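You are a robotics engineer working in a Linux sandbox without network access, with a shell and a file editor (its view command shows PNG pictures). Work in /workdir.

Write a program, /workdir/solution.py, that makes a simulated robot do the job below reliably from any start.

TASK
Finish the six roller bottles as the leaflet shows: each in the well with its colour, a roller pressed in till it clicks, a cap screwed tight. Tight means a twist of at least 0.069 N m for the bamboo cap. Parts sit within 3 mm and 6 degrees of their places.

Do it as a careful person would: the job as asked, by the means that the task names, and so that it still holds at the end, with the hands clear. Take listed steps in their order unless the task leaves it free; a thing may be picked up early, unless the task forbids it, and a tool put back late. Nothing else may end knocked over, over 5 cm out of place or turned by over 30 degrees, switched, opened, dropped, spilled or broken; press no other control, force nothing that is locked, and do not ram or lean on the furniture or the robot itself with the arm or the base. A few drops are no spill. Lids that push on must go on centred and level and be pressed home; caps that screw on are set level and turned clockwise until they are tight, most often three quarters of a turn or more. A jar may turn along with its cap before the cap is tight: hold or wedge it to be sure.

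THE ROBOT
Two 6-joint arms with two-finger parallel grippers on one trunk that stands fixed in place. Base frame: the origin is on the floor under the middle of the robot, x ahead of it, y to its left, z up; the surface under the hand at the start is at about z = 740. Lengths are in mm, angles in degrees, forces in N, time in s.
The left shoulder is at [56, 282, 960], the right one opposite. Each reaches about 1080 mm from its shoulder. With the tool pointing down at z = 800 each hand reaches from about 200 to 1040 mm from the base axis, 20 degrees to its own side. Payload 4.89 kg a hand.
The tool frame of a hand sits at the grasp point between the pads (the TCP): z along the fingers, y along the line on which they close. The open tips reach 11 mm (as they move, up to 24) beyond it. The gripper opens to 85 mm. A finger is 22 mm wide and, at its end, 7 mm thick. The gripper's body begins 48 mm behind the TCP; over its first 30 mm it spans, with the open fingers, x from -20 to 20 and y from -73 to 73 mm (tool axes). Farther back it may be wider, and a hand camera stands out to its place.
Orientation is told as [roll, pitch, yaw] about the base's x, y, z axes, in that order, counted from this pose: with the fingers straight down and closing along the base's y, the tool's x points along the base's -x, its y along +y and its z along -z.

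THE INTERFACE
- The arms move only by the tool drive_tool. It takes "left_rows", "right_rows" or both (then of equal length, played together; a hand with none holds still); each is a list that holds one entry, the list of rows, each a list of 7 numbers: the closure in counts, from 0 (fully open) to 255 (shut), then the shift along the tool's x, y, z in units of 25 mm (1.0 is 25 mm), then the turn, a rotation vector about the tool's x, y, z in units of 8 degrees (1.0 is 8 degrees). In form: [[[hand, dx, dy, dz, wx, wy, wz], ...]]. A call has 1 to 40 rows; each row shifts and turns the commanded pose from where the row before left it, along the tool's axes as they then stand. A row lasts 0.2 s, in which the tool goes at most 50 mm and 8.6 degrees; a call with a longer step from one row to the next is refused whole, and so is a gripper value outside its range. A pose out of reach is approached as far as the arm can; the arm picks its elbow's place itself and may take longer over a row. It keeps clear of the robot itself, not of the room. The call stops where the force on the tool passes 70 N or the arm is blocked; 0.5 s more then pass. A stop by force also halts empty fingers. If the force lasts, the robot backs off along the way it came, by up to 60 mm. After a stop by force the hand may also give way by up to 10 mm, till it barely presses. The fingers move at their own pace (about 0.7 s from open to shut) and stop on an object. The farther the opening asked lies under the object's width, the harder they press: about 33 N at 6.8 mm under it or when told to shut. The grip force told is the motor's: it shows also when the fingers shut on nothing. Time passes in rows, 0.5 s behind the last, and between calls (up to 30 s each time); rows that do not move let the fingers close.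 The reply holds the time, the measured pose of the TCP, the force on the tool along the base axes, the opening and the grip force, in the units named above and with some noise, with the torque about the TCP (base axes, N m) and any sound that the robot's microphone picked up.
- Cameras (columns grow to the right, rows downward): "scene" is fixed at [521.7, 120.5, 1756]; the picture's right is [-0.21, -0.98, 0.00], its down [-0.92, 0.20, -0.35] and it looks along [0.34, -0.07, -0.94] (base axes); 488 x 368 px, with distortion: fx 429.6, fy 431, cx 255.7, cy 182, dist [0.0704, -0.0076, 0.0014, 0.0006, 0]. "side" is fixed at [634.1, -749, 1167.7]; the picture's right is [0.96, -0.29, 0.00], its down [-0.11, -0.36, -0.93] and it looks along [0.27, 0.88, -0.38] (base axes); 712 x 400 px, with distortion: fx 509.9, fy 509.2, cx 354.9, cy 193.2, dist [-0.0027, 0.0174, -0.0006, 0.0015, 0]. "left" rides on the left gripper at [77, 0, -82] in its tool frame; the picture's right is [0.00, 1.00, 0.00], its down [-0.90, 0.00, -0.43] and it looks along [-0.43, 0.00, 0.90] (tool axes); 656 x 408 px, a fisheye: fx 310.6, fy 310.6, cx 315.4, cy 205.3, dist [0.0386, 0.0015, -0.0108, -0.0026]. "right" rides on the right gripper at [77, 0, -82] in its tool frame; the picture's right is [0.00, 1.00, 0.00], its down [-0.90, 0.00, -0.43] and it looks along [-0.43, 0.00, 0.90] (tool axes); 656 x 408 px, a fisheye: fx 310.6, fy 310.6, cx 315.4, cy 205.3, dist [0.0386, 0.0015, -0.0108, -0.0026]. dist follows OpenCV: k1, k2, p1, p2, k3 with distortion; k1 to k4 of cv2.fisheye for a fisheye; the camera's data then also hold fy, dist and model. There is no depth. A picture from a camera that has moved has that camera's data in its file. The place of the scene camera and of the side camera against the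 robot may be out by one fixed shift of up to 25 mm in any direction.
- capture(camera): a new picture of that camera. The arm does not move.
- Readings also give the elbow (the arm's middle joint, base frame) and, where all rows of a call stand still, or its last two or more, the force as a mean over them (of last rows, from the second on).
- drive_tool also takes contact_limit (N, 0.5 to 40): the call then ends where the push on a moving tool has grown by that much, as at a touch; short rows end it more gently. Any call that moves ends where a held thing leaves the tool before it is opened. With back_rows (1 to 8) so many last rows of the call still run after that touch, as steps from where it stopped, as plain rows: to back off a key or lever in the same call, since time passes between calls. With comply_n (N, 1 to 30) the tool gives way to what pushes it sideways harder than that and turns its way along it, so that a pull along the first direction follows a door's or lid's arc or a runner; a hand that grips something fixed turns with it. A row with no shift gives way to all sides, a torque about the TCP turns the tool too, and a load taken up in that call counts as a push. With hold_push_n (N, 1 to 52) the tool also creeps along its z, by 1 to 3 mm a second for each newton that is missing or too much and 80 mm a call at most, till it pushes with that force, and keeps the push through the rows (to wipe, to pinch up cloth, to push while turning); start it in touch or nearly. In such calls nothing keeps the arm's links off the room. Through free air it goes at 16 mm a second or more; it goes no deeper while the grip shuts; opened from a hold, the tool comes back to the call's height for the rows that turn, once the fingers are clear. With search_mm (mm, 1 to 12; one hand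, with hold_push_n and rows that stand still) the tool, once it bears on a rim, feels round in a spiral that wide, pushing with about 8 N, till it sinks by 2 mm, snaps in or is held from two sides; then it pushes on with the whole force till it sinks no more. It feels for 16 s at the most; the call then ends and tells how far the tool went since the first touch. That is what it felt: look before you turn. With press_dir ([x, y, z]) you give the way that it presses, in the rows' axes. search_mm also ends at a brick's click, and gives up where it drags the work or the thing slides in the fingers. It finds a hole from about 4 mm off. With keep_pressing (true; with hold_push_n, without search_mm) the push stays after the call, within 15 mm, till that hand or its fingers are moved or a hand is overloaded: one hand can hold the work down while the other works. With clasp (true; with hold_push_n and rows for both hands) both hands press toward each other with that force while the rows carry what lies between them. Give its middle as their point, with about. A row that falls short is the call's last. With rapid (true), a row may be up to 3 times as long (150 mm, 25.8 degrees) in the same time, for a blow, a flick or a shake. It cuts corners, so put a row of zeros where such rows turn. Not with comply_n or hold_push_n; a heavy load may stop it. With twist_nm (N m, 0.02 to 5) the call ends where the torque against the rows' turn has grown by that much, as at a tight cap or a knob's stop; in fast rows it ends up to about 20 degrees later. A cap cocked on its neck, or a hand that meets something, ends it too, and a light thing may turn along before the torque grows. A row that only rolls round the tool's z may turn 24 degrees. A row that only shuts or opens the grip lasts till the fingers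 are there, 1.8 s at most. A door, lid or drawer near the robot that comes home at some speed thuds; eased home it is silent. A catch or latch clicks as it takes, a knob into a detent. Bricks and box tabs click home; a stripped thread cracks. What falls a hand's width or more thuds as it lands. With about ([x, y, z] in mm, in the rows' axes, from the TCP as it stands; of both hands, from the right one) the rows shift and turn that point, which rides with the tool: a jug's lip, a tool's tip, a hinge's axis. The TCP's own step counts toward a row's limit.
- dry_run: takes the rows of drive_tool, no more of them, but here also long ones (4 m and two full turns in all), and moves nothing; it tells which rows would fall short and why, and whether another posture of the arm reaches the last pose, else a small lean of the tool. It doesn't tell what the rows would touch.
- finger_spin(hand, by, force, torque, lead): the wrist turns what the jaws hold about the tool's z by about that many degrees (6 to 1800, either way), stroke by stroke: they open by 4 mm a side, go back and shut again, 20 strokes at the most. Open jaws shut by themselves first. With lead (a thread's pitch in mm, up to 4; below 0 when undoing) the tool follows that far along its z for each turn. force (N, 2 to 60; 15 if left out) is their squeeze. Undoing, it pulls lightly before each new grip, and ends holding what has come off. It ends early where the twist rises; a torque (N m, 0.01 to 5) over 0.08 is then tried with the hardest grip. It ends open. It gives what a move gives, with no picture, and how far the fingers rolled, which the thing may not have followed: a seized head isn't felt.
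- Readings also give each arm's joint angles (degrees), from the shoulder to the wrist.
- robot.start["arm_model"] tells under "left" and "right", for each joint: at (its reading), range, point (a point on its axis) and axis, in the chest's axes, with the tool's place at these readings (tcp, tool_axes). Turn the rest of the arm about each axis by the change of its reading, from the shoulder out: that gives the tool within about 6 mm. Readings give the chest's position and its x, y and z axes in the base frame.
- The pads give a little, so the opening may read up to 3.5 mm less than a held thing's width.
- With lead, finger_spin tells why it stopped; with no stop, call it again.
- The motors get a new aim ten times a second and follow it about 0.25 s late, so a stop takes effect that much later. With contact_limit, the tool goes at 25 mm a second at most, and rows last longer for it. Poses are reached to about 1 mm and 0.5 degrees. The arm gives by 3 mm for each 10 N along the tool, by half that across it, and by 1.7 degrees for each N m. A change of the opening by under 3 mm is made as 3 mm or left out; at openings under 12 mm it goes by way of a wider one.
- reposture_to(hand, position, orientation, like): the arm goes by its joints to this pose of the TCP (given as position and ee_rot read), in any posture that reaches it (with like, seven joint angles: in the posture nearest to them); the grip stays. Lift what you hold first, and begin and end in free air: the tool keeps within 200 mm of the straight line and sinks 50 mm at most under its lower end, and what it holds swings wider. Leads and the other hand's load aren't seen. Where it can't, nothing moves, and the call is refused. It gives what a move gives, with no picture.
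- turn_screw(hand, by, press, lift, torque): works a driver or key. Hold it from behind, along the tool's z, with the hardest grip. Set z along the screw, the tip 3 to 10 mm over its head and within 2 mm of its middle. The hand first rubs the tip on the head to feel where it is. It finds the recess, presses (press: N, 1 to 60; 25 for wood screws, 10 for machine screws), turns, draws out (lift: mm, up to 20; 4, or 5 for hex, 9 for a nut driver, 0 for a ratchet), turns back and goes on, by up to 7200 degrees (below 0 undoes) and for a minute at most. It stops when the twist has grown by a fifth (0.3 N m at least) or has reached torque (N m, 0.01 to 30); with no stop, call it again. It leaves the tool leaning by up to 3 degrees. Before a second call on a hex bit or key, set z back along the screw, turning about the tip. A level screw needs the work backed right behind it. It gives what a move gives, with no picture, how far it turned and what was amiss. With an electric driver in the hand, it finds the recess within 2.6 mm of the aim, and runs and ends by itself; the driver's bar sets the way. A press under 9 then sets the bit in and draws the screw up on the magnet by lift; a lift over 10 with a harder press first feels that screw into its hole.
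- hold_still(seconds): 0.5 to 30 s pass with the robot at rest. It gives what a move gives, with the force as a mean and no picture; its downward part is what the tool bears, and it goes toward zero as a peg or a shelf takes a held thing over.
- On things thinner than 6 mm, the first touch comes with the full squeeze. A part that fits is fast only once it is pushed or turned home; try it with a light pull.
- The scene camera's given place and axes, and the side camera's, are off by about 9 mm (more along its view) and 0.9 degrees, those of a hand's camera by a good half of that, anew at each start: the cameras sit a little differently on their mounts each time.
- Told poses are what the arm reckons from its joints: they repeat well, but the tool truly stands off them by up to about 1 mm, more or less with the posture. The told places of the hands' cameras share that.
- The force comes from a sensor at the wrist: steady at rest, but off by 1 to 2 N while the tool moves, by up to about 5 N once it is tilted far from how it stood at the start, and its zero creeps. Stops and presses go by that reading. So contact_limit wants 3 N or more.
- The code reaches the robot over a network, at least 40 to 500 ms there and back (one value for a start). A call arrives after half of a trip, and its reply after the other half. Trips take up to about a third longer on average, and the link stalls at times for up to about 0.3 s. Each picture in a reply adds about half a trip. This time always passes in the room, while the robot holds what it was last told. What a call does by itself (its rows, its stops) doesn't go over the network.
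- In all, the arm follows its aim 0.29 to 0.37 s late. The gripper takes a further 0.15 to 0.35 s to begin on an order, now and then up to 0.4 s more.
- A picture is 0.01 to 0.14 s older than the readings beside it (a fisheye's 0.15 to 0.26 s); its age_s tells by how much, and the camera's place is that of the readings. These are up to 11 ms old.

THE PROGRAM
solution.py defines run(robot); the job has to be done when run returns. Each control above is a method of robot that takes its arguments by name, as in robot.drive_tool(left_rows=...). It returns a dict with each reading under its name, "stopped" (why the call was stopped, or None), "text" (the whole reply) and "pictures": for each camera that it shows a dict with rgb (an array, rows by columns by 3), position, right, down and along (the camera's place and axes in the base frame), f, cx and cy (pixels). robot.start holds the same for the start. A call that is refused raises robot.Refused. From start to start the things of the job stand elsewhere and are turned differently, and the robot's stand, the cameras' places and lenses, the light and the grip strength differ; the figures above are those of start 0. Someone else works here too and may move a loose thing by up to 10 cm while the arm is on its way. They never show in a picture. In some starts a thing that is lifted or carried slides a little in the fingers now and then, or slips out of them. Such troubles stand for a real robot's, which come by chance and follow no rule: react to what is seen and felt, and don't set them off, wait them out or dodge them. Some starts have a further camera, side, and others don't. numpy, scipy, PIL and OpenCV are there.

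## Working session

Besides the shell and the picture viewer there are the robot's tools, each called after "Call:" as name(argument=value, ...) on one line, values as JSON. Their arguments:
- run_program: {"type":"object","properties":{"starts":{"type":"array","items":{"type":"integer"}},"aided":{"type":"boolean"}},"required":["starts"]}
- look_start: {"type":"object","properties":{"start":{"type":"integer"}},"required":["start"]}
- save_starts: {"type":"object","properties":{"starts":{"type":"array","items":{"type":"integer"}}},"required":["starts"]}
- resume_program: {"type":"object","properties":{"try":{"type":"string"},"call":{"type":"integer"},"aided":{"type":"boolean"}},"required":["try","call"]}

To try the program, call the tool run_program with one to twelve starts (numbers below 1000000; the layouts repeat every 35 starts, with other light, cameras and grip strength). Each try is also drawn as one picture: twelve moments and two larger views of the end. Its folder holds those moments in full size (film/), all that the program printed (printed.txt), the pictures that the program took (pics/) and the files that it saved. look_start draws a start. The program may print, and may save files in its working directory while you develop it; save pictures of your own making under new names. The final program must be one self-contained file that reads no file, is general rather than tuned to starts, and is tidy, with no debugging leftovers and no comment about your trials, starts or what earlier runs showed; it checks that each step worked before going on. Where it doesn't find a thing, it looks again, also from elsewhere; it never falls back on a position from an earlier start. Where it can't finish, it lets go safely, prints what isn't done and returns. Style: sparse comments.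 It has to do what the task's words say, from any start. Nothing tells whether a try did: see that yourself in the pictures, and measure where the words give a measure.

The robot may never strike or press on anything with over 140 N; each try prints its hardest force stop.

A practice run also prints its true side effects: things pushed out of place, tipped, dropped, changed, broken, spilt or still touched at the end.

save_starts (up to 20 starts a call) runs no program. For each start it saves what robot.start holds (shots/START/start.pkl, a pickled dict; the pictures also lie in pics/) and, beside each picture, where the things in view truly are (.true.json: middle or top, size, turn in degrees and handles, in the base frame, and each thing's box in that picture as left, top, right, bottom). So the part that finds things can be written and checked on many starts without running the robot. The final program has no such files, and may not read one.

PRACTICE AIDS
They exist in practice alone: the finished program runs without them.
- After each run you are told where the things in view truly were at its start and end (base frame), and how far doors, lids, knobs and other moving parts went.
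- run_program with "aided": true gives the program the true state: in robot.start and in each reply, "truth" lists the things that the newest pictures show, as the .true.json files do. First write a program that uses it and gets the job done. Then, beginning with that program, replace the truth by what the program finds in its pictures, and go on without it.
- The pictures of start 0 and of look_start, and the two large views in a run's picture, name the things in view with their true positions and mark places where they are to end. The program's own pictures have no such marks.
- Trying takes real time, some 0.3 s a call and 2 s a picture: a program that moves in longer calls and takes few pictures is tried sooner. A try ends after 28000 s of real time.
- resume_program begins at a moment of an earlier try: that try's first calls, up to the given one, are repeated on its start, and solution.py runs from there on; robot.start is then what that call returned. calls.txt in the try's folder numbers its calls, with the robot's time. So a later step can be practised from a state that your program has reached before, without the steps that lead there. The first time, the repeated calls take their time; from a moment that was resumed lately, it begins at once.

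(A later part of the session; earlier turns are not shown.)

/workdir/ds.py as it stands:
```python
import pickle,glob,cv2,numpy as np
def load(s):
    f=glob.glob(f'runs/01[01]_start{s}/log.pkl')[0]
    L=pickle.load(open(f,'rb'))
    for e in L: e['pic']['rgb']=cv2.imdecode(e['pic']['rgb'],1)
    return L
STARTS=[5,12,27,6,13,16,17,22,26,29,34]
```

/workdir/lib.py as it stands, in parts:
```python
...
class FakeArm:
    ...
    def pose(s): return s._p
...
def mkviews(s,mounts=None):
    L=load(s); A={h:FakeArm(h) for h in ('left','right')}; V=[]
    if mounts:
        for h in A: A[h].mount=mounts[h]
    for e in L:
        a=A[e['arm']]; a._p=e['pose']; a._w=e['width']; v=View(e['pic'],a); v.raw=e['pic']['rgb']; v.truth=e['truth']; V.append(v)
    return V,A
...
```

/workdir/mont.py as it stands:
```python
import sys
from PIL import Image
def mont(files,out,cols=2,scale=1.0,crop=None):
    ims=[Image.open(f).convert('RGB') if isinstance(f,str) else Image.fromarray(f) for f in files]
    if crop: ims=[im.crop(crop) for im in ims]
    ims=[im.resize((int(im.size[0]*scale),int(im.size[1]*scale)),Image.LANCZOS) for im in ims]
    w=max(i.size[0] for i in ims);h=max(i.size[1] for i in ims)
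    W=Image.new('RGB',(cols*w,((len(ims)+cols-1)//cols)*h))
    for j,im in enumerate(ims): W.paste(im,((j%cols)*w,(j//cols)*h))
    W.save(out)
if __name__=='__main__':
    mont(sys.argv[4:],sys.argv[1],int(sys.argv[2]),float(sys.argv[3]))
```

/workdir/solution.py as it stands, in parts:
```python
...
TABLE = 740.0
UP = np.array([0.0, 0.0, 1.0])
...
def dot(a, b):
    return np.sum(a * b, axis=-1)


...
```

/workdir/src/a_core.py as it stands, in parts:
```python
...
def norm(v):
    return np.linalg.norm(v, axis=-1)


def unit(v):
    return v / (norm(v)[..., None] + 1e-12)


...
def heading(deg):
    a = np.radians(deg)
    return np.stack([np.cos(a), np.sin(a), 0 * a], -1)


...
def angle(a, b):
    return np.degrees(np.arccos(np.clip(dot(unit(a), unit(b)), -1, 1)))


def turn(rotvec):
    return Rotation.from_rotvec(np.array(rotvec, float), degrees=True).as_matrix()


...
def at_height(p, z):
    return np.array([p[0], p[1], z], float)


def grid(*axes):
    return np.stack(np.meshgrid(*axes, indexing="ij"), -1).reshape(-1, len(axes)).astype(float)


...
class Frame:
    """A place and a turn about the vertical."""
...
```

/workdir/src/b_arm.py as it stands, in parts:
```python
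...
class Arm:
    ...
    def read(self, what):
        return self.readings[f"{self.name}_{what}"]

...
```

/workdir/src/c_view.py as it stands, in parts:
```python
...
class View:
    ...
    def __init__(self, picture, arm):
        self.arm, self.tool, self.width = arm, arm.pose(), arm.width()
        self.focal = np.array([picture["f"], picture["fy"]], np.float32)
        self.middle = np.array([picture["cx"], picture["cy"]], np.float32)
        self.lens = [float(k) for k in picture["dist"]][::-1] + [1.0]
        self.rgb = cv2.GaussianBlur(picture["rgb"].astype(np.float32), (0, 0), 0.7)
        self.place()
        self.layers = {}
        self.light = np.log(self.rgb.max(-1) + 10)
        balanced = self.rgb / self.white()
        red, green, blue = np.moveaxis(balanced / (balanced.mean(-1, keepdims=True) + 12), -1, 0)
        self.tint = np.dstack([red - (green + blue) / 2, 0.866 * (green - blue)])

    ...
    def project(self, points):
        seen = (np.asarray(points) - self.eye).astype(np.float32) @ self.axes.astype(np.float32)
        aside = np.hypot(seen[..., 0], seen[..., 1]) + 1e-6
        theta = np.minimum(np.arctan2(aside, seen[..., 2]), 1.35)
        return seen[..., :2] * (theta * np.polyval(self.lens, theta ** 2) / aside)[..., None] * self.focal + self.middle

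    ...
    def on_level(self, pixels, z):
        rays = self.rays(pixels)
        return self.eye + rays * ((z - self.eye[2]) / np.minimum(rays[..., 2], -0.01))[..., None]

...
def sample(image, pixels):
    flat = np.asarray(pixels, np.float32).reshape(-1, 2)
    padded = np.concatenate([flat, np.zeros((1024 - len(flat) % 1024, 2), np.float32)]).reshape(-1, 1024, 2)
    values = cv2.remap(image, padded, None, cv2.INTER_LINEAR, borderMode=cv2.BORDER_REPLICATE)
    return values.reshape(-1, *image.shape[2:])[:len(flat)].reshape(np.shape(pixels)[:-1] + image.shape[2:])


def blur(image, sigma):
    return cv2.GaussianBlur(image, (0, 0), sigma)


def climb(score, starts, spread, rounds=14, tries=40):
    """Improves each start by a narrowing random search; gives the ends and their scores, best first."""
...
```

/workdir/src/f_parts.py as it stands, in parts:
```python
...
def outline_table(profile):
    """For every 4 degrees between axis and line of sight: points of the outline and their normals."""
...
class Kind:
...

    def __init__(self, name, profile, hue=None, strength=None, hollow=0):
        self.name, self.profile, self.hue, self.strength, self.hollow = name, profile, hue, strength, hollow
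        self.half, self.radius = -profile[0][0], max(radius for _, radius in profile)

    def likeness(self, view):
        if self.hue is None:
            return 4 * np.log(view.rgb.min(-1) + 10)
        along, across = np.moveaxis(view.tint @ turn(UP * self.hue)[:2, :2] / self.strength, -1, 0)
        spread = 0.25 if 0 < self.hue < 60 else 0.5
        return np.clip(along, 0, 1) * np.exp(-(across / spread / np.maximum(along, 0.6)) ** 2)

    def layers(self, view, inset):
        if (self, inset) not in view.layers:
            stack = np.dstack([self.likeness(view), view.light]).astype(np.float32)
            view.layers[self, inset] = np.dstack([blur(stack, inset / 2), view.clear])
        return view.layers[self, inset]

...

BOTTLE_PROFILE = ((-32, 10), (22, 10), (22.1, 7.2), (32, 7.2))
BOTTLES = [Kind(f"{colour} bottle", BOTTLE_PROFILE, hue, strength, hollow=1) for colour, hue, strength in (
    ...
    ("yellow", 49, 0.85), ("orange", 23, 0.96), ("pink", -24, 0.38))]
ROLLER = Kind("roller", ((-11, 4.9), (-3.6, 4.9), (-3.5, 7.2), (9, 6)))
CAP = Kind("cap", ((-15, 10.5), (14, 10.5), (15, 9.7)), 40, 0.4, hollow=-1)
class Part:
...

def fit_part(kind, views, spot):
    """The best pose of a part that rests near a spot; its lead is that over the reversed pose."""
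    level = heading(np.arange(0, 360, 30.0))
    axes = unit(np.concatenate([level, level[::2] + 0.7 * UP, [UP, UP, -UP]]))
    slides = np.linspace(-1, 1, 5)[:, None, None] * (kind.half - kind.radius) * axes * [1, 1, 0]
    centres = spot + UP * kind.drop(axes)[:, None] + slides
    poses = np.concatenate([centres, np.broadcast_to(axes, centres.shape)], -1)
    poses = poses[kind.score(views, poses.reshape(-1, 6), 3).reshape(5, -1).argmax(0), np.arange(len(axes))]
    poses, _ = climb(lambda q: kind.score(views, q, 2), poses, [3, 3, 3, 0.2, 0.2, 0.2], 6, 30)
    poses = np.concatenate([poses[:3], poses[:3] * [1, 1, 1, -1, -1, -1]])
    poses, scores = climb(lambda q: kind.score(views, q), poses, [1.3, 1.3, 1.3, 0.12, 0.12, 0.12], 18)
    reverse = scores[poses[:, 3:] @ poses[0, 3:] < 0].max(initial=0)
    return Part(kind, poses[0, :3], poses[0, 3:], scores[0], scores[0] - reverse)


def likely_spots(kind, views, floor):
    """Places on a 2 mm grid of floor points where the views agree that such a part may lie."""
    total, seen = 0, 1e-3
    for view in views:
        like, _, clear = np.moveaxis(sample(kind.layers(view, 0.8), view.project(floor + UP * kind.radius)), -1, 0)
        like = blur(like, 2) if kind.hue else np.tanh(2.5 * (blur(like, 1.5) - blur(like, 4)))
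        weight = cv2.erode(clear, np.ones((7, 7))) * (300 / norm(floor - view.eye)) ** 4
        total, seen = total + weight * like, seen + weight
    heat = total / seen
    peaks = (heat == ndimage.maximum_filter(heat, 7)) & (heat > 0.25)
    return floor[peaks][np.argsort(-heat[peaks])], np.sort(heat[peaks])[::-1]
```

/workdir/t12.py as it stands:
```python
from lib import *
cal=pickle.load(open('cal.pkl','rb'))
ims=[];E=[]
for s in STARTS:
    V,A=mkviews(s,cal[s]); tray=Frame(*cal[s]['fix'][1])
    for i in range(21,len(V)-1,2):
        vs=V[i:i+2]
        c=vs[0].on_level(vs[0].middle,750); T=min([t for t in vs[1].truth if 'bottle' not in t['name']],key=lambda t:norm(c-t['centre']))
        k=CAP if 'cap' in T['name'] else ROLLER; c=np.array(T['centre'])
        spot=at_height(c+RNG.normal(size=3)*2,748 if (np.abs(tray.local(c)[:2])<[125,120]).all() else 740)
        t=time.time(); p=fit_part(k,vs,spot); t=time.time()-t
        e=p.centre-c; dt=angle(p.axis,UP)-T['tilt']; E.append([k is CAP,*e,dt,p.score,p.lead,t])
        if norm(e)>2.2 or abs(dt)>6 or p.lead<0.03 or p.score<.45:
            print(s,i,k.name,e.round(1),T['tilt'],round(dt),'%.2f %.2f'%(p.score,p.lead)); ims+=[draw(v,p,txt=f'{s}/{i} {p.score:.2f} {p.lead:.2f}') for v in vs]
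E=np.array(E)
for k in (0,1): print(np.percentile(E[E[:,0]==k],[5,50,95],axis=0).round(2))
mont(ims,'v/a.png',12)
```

View /workdir/v/a.png

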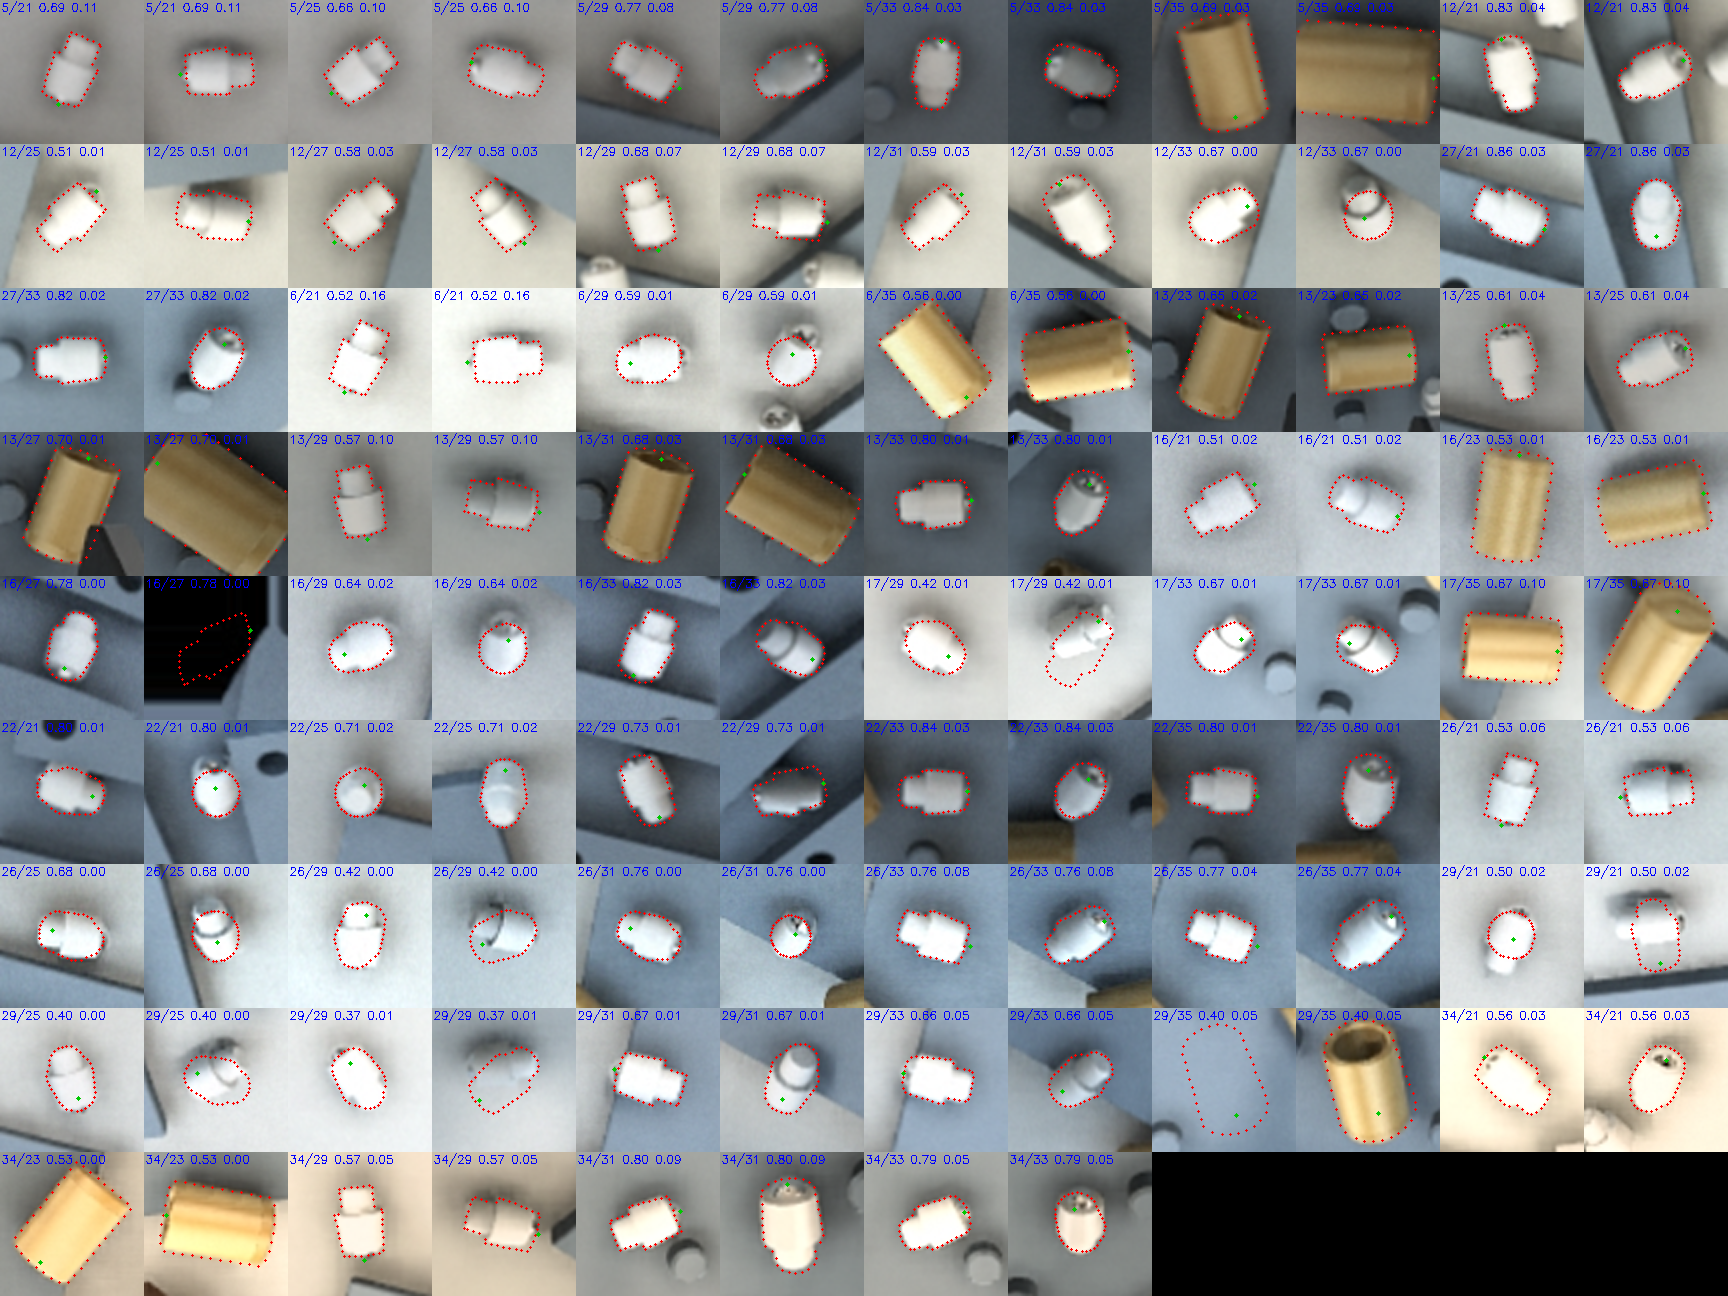

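```bash
cd /workdir && python - <<'E'
s=open('src/f_parts.py').read()
a=s.index('    def layers(self, view, inset):'); b=s.index('BOTTLE_PROFILE =')
s=s[:a]+'''    def slopes(self, view, sigma):
        """The slopes of likeness and of brightness, scaled so that each clear edge peaks near 1."""
        if (self, sigma) not in view.slopes:
            layers = []
            for image, faint in ((self.likeness(view), 0.12), (view.light, 0.06)):
                slope = np.dstack(np.gradient(blur(image, sigma))[::-1]) * (1 + sigma)
                peak = ndimage.maximum_filter(norm(slope), 2 * round(1.5 + sigma) + 1)
                layers.append(slope / (peak + faint)[..., None])
            view.slopes[self, sigma] = np.dstack(layers).astype(np.float32)
        return view.slopes[self, sigma]

    def drop(self, axis):
        """How far the lowest point lies under the centre."""
        rise = axis[..., 2:]
        stations, radii = np.array(self.profile + ((self.half, 0),)).T
        return np.max(radii * np.sqrt(1.000001 - rise ** 2) - stations * rise, -1)

    def at_rest(self, poses, levels):
        """The nearest poses in which the part stands or lies on one of the levels."""
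        axis = unit(poses[:, 3:])
        lying = unit(unit(axis * [1, 1, 0]) - UP * self.taper)
        axis = np.where(np.abs(axis[:, 2:]) > 0.75, UP * np.sign(axis), lying)
        gaps = (poses[:, 2] - self.drop(axis))[:, None] - levels
        return np.hstack([poses[:, :3] - UP * np.take_along_axis(gaps, np.abs(gaps).argmin(1)[:, None], 1), axis])

    def score(self, views, poses, sigma=0.6):
        """How well each pose (centre and axis) matches the outlines in the views."""
        centre, axis = poses[:, None, :3], unit(poses[:, 3:])
        total, seen = 0, 10
        for view in views:
            toward = unit(view.eye - poses[:, :3])
            side = unit(np.cross(axis, toward))
            basis = np.stack([np.cross(side, axis), side, axis], 1).astype(np.float32)
            outline = outline_table(self.profile)[np.rint(angle(axis, toward) / 4).astype(int)] @ basis[:, None]
            pixels = view.project(centre + outline[:, 0])
            inward = unit(view.project(centre + outline[:, 0] - outline[:, 1]) - pixels)
            slopes, clear = sample(self.slopes(view, sigma), pixels), sample(view.clear, pixels)
            match = 0.75 * dot(slopes[..., :2], inward).clip(0) ** 2 + 0.25 * dot(slopes[..., 2:], inward) ** 2
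            total, seen = total + dot(match, clear), seen + clear.sum(1)
            if self.hollow:
                facing = dot(axis, toward)
                rim = self.profile[0 if self.hollow < 0 else -1][1] - 1.2
                face = grid([0], [-rim, rim, -3, 3], [self.half]) * np.sign(facing)[:, None, None]
                light = sample(view.light, view.project(centre + face @ basis))
                dark = np.tanh((light[:, :2].mean(1) - light[:, 2:].mean(1) - 0.2) / 0.2)
                total = total + 0.2 * dark * np.tanh(3 * facing * self.hollow) ** 3 * dot(match, clear)
        return total / seen


'''+s[b:]
s=s.replace("hue=None, strength=None, hollow=0):\n        self.name, self.profile, self.hue, self.strength, self.hollow = name, profile, hue, strength, hollow","hue=None, strength=None, hollow=0, taper=0.0):\n        self.name, self.profile, self.hue, self.strength = name, profile, hue, strength\n        self.hollow, self.taper = hollow, taper")
s=s.replace("(9, 6)))","(9, 6)), taper=0.07)")
s=s.replace("view.tint @ turn(UP * self.hue)[:2, :2] / self.strength","view.tint @ turn(UP * self.hue)[:2, :2].astype(np.float32) / self.strength")
a=s.index('def fit_part'); b=s.index('def likely_spots')
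s=s[:a]+'''def fit_part(kind, views, spot):
    """The best pose of a part that rests near a spot; its lead is that over the reversed pose."""
    def search(axes, shape):
        slides = np.linspace(-1, 1, 5)[:, None, None] * (kind.half - kind.radius) * axes * [1, 1, 0]
        centres = spot + UP * kind.drop(axes)[:, None] + slides
        poses = np.concatenate([centres, np.broadcast_to(axes, centres.shape)], -1)
        poses = poses[kind.score(views, poses.reshape(-1, 6), 2).reshape(5, -1).argmax(0), np.arange(len(axes))]
        poses, _ = climb(lambda q: kind.score(views, shape(q), 2), poses, [3, 3, 3, 0.2, 0.2, 0.2], 5, 30)
        poses = shape(np.concatenate([poses[:4], poses[:4] * [1, 1, 1, -1, -1, -1]]))
        poses, scores = climb(lambda q: kind.score(views, shape(q)), poses, [1.3, 1.3, 1.3, 0.12, 0.12, 0.12], 14, 30)
        poses = shape(poses)
        reverse = scores[poses[:, 3:] @ poses[0, 3:] < 0].max(initial=0)
        return Part(kind, poses[0, :3], poses[0, 3:], scores[0], scores[0] - reverse)

    level = heading(np.arange(0, 360, 30.0))
    resting = search(np.vstack([level, UP, UP, -UP, -UP]), lambda q: kind.at_rest(q, [TABLE, PLATE, spot[2]]))
    leaning = search(unit(np.vstack([level + 0.5 * UP, resting.axis])), lambda q: q)
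    return leaning if leaning.score > resting.score + (0.04 if kind.hue else 0.09) else resting


'''+s[b:]
s=s.replace("like, _, clear = np.moveaxis(sample(kind.layers(view, 0.8), view.project(floor + UP * kind.radius)), -1, 0)","pixels = view.project(floor + UP * kind.radius)\n        like, clear = sample(kind.likeness(view), pixels), sample(view.clear, pixels)")
open('src/f_parts.py','w').write(s)
s=open('src/c_view.py').read().replace('self.layers = {}','self.slopes = {}'); open('src/c_view.py','w').write(s)
E
python t12.py
```

```text
5 21 roller [-0.8 -0.8 -0.1] 94 0 0.32 0.09
5 25 roller [ 0.4 -1.  -0.1] 94 0 0.31 0.08
5 27 cap [ 0.4 -0.4  0.5] 89 1 0.43 0.06
5 29 roller [-0.3 -1.1 -0.1] 94 0 0.36 0.06
5 31 cap [-0.2 -0.8  0. ] 180 0 0.37 0.12
5 33 roller [-0.  -0.6 -0.1] 94 0 0.41 0.09
5 35 cap [-0.2 -0.5  0.5] 90 0 0.39 0.02
12 21 roller [ 0.8  0.2 -0.1] 94 0 0.43 0.07
12 23 cap [-0.3 -0.2  0.5] 90 0 0.34 0.04
12 25 roller [-0.3  0.  -0.1] 94 0 0.25 0.06
12 27 roller [ 0.3  0.6 -0.1] 94 0 0.25 0.05
12 29 roller [-0.7 -1.  -0.1] 94 0 0.27 0.04
12 31 roller [-0.4 -0.4 -0.1] 94 0 0.29 0.07
12 33 roller [ 0.8  0.3 -0.1] 94 0 0.27 0.06
12 35 roller [-0.3 -0.6 -0.1] 94 0 0.30 0.07
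27 21 roller [-0.5  0.4 -0.1] 94 0 0.44 0.06
27 23 cap [-0.5  0.8  0.5] 90 0 0.39 0.05
27 25 roller [-0.6  0.3 -0.1] 94 0 0.40 0.09
27 27 cap [0.2 1.  0.5] 90 0 0.35 0.04
27 29 roller [ 0.3  0.3 -0.1] 94 0 0.31 0.07
27 31 cap [0.2 1.  0.5] 90 0 0.33 0.06
27 33 roller [-0.6  0.9 -0.1] 94 0 0.35 0.07
27 35 cap [0.1 0.5 0. ] 0 0 0.33 0.09
6 21 roller [-1.   0.2 -0.1] 94 0 0.22 0.06
6 23 cap [0.4 1.1 0.5] 90 0 0.42 0.09
6 25 roller [ 0.2  0.9 -0.1] 94 0 0.31 0.08
6 27 cap [-0.5  0.1  0.5] 90 0 0.35 0.06
6 29 roller [-0.5 -0.1 -0.1] 94 0 0.24 0.04
6 31 cap [ 0.7  0.  -0.7] 90 0 0.41 0.04
6 33 roller [ 0.4 -0.8 -0.1] 94 0 0.31 0.06
6 35 cap [-0.4  0.5  0.5] 90 0 0.32 0.00
13 21 roller [-0.4 -0.5 -0.1] 94 0 0.35 0.11
13 23 cap [ 0.2 -0.5  0.5] 90 0 0.39 0.02
13 25 roller [ 0.3 -0.1 -0.1] 94 0 0.28 0.05
13 27 cap [0.2 0.  0.5] 90 0 0.41 0.02
13 29 roller [ 0.5  0.5 -0.1] 94 0 0.25 0.05
13 31 cap [-0.1 -0.2  0.5] 90 0 0.37 0.01
13 33 roller [ 0.2 -0.  -0.1] 94 0 0.35 0.07
13 35 cap [ 1.  -0.9 -0.9] 90 1 0.40 0.06
16 21 roller [-0.7  0.2 -0.1] 94 0 0.25 0.07
16 23 cap [ 0.3 -0.5  0.5] 90 0 0.32 0.01
16 25 roller [ 0.5 -0.3 -0.1] 94 0 0.42 0.10
16 27 roller [-0.1 -0.6 -0.1] 94 0 0.42 0.12
16 29 roller [ 0.4  0.1 -0.1] 94 0 0.26 0.04
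16 31 cap [-0.6  0.1  0.5] 90 0 0.39 0.05
16 33 roller [ 0.7 -0.7 -0.1] 94 0 0.37 0.09
16 35 cap [-0.4 -0.   0.5] 90 0 0.39 0.02
17 21 roller [ 0.  -0.4 -0.1] 94 0 0.36 0.08
17 23 cap [-0.7 -0.   0.5] 90 0 0.37 0.06
17 25 roller [ 0.4 -0.1 -0.1] 94 0 0.37 0.08
17 27 cap [0.1 0.5 0.5] 90 0 0.38 0.05
17 29 roller [-0.2 -0.8 -0.1] 94 0 0.19 0.05
17 31 cap [-0.8  0.   0.5] 90 0 0.40 0.05
17 33 roller [ 1.9 -1.2 -0.1] 94 0 0.29 0.07
17 35 cap [-0.3  0.3 -0.1] 90 -8 0.38 0.05
22 21 roller [ 0.3  0.6 -0.1] 94 0 0.34 0.06
22 23 cap [-0.4 -0.1 -0.2] 89 -2 0.45 0.07
22 25 roller [-0.5  0.4  0. ] 176 4 0.33 0.03
22 27 cap [-0.8 -0.1  0.5] 89 1 0.37 0.05
22 29 roller [ 0.5 -0.  -0.1] 94 0 0.39 0.11
22 31 cap [-0.1  0.5  0.5] 90 0 0.38 0.06
22 33 roller [ 0.  -0.7 -0.1] 94 0 0.39 0.09
22 35 roller [ 0.1 -0.  -0.1] 94 0 0.38 0.07
26 21 roller [ 0.3 -0.5 -0.1] 94 0 0.21 0.05
26 23 cap [-0.8  0.   0.5] 90 0 0.33 0.05
26 25 roller [-0.1 -0.1 -0.1] 94 0 0.26 0.04
26 27 cap [-0.6  0.1  0.5] 90 0 0.31 0.03
26 29 roller [ 1.2  0.5 -0.1] 94 0 0.18 0.06
26 31 roller [-0.5  0.8 -0.1] 94 0 0.33 0.07
26 33 roller [-0.8  0.6 -0.1] 94 0 0.35 0.10
26 35 roller [-0.7  1.2 -0.1] 94 0 0.37 0.12
29 21 roller [ 0.3  0.1 -0.1] 94 0 0.22 0.06
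29 23 cap [-0.2  0.7  0.5] 90 0 0.32 0.05
29 25 roller [-1.5 -0.4 -0.1] 94 0 0.16 0.01
29 27 cap [-0.7  0.2  0.5] 90 0 0.29 0.03
29 29 roller [0.3 1.8 7.9] 94 0 0.15 0.02
29 31 roller [-0.5 -0.  -0.1] 94 0 0.28 0.09
29 33 roller [-0.7  0.3 -0.1] 94 0 0.29 0.07
29 35 cap [ 0.3 -2.3 -2. ] 90 3 0.24 0.06
34 21 roller [ 0.3 -0.1 -0.1] 94 0 0.20 0.01
34 23 cap [-0.3 -0.8  0.5] 89 1 0.31 0.00
34 25 roller [-0.2 -0.  -0.1] 94 0 0.26 0.06
34 27 cap [-0.1 -0.6  0.5] 90 0 0.40 0.06
34 29 roller [ 0.3  0.1 -0.1] 94 0 0.22 0.06
34 31 roller [-0.4 -1.2 -0.1] 94 0 0.34 0.09
34 33 roller [-1.  -0.6  1.1] 94 -15 0.42 0.04
34 35 cap [0.  0.1 0.5] 90 0 0.42 0.06
[[ 0.   -0.87 -1.05 -0.06  0.    0.19  0.03  0.27]
 [ 0.   -0.02 -0.04 -0.06  0.    0.31  0.07  0.28]
 [ 0.    0.8   0.87 -0.04  0.    0.42  0.11  0.29]]
[[ 1.   -0.78 -0.86 -0.73 -0.53  0.3   0.    0.25]
 [ 1.   -0.15  0.02  0.5   0.    0.38  0.05  0.26]
 [ 1.    0.53  0.99  0.5   1.    0.44  0.09  0.27]]
```

View /workdir/v/a.png

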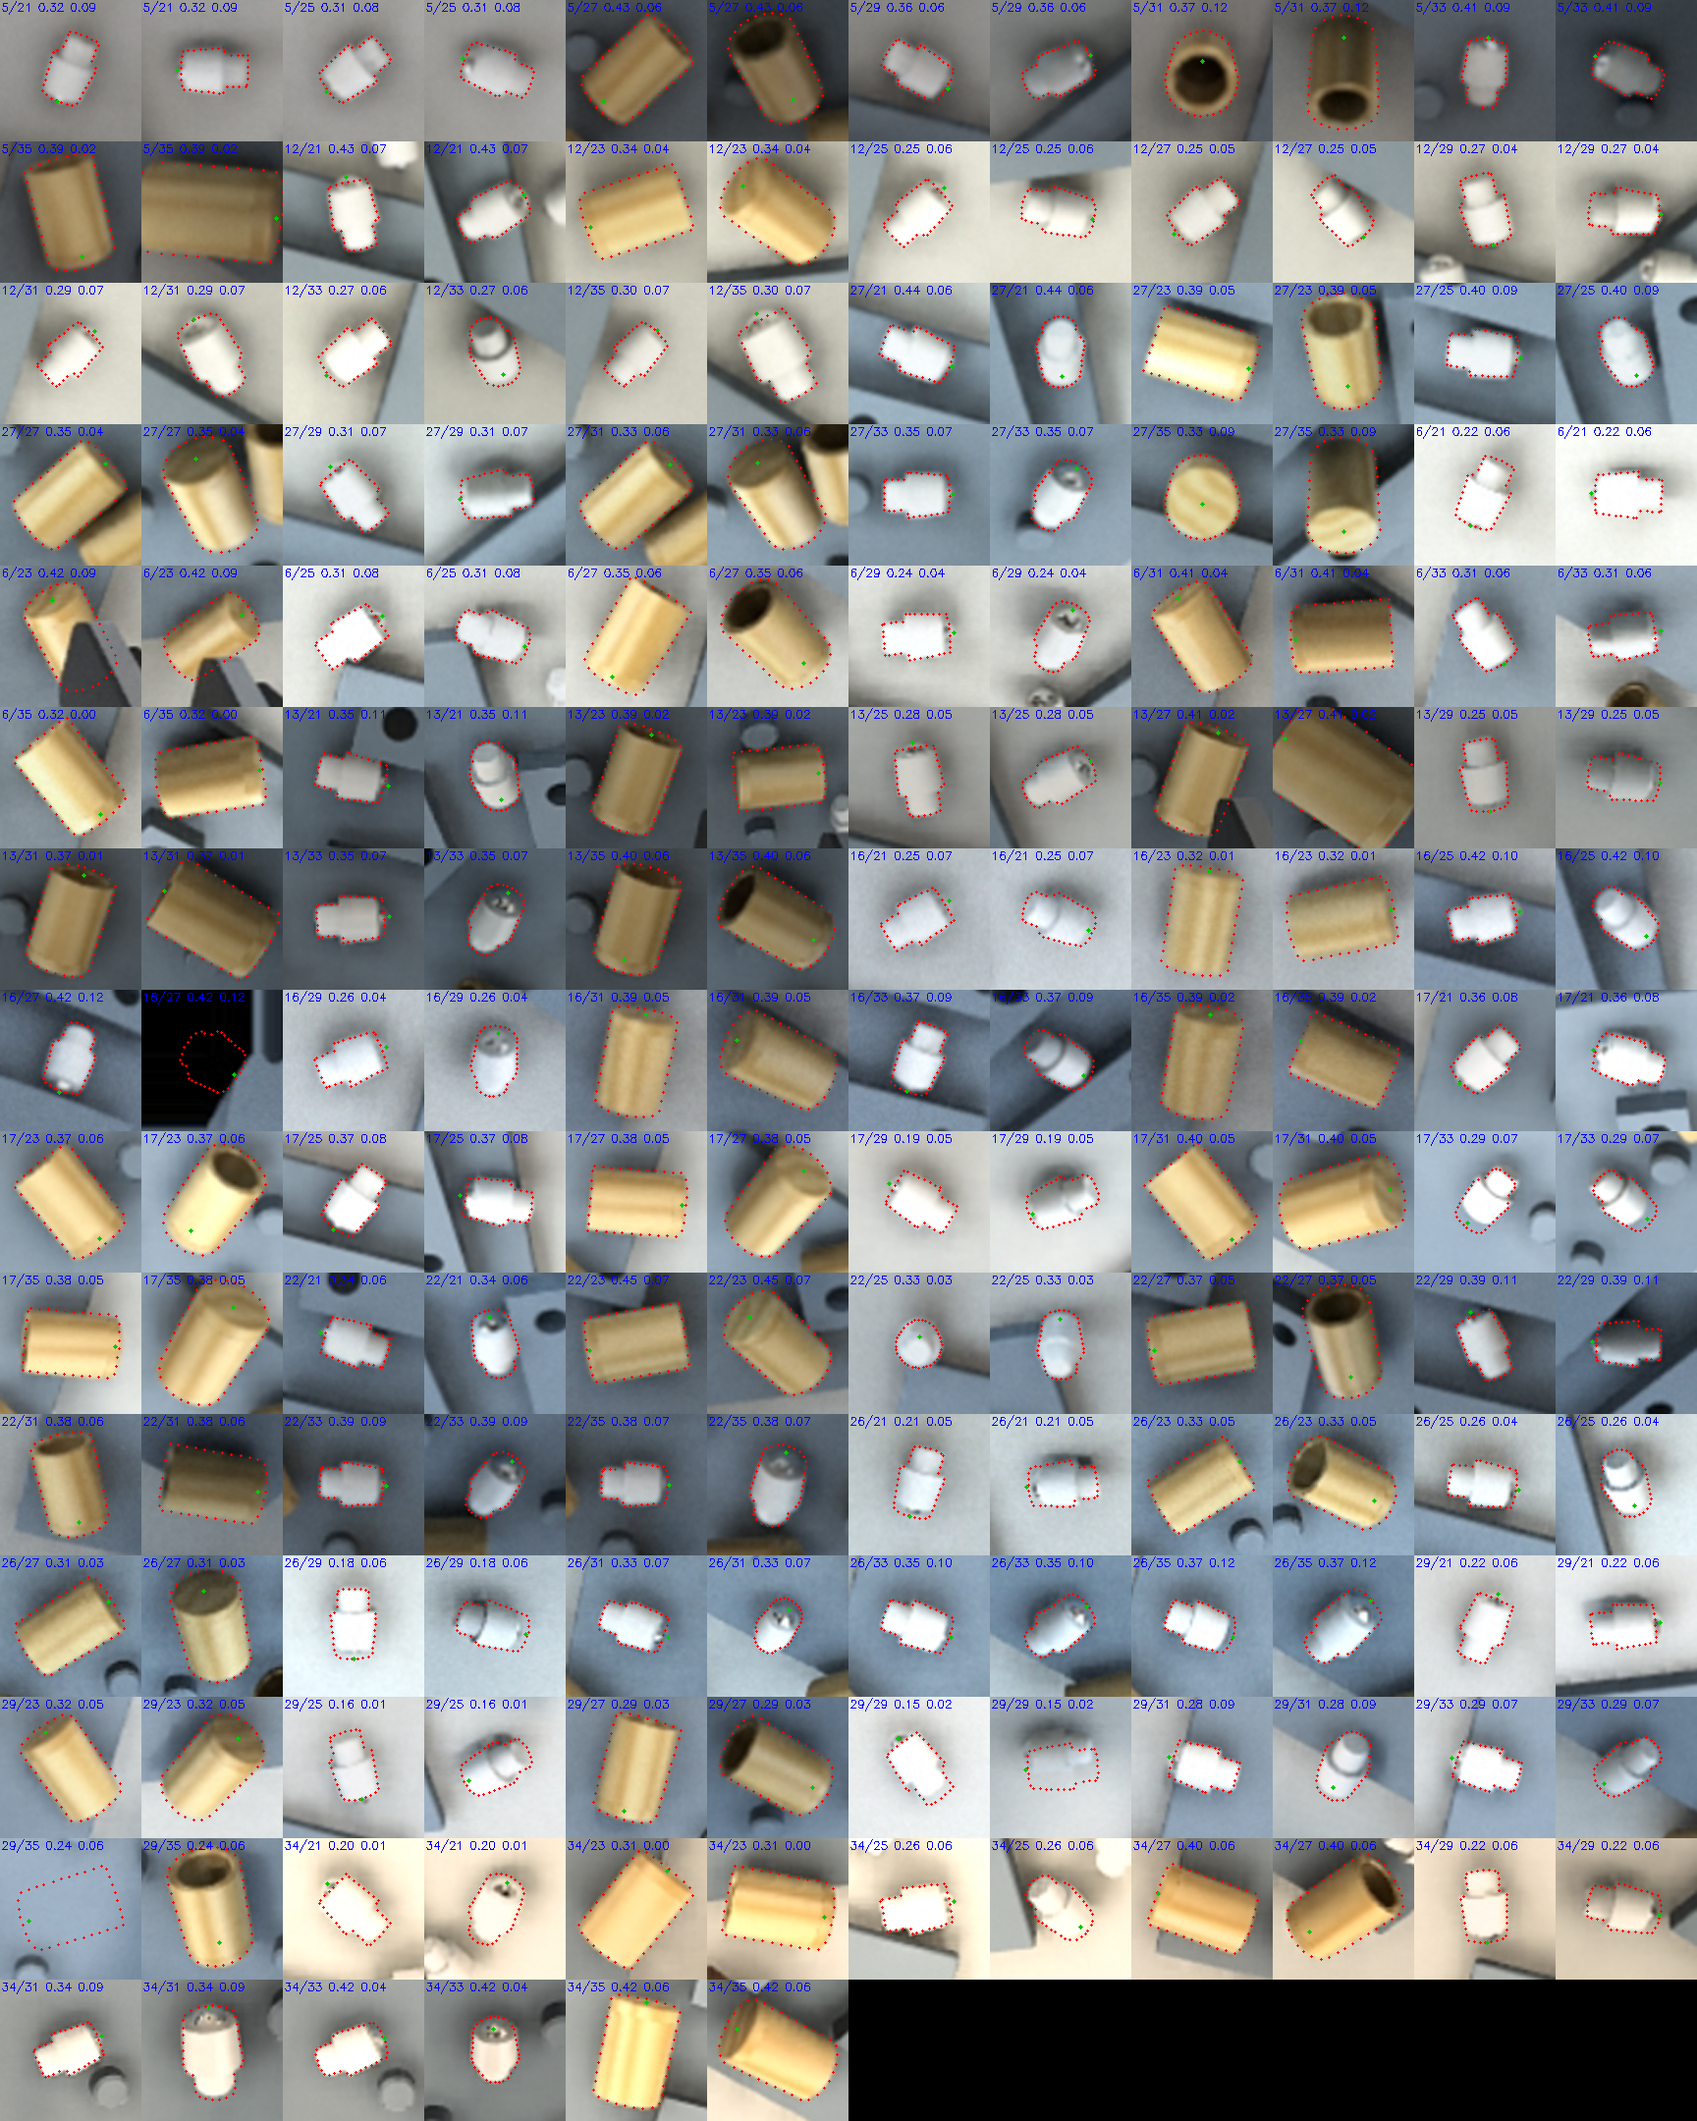

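```bash
cd /workdir
python - <<'E'
s=open('src/f_parts.py').read()
s=s.replace("total = total + 0.2 * dark * np.tanh(3 * facing * self.hollow) ** 3 * dot(match, clear)","shown = np.interp(facing * self.hollow, [-0.5, -0.28, 0.28, 0.5], [-1, 0, 0, 1])\n                total = total + 0.2 * dark * shown * dot(match, clear)")
open('src/f_parts.py','w').write(s)
E
cat > t13.py <<'E'
from lib import *
cal=pickle.load(open('cal.pkl','rb'))
acc={ROLLER:[],CAP:[]}
for s in STARTS:
    V,A=mkviews(s,cal[s]); tray=Frame(*cal[s]['fix'][1])
    for i in range(21,len(V)-1,2):
        vs=V[i:i+2]
        c=vs[0].on_level(vs[0].middle,750); T=min([t for t in vs[1].truth if 'bottle' not in t['name']],key=lambda t:norm(c-t['centre']))
        k=CAP if 'cap' in T['name'] else ROLLER; c=np.array(T['centre'])
        spot=at_height(c,748 if c[2]>753 else 740)
        p=fit_part(k,vs,spot)
        if abs(dot(p.axis,unit(vs[0].eye-c)))<0.13:
            q,sc=climb(lambda q:k.score(vs[:1],k.at_rest(q,[spot[2]])),[np.r_[p.centre,p.axis]],[.5,.5,0,.05,.05,0]); q=k.at_rest(q,[spot[2]])[0]
            sd=unit(np.cross(q[3:],vs[0].eye-c)); g=grid(np.arange(-13,13,.05),np.arange(-18,18,.05))
            im=sample(k.likeness(vs[0]),vs[0].project(q[:3]+g[:,:1]*sd+g[:,1:]*q[3:])).reshape(520,720); acc[k].append((im-im.mean())/im.std()); print(k.name[0],round(sc[0],2),end=' ')
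ims=[]
for k in acc:
    m=np.mean(acc[k],0); m=blur((m+m[::-1])/2,3); g=np.hypot(*np.gradient(m)); im=np.dstack([g/g.max()*255]*3).astype(np.uint8)
    cv2.polylines(im,[np.array([((s+18)*20,(r+13)*20) for s,r in ((k.profile[0][0],0),)+k.profile+((k.profile[-1][0],0),)]).astype(np.int32)],False,(255,0,0)); ims.append(im)
mont(ims,'v/a.png',2)
E
python t13.py
```

```text
r 0.38 c 0.3 r 0.26 r 0.34 r 0.25 c 0.34 r 0.36 r 0.3 r 0.4 r 0.25 r 0.26 r 0.31 r 0.29 r 0.38 r 0.27 r 0.39 r 0.29 c 0.34 r 0.25 c 0.38 r 0.36 c 0.38 c 0.39 r 0.41 r 0.4 c 0.31 r 0.31 r 0.21 r 0.35 r 0.34 r 0.22 r 0.29 r 0.34 
```

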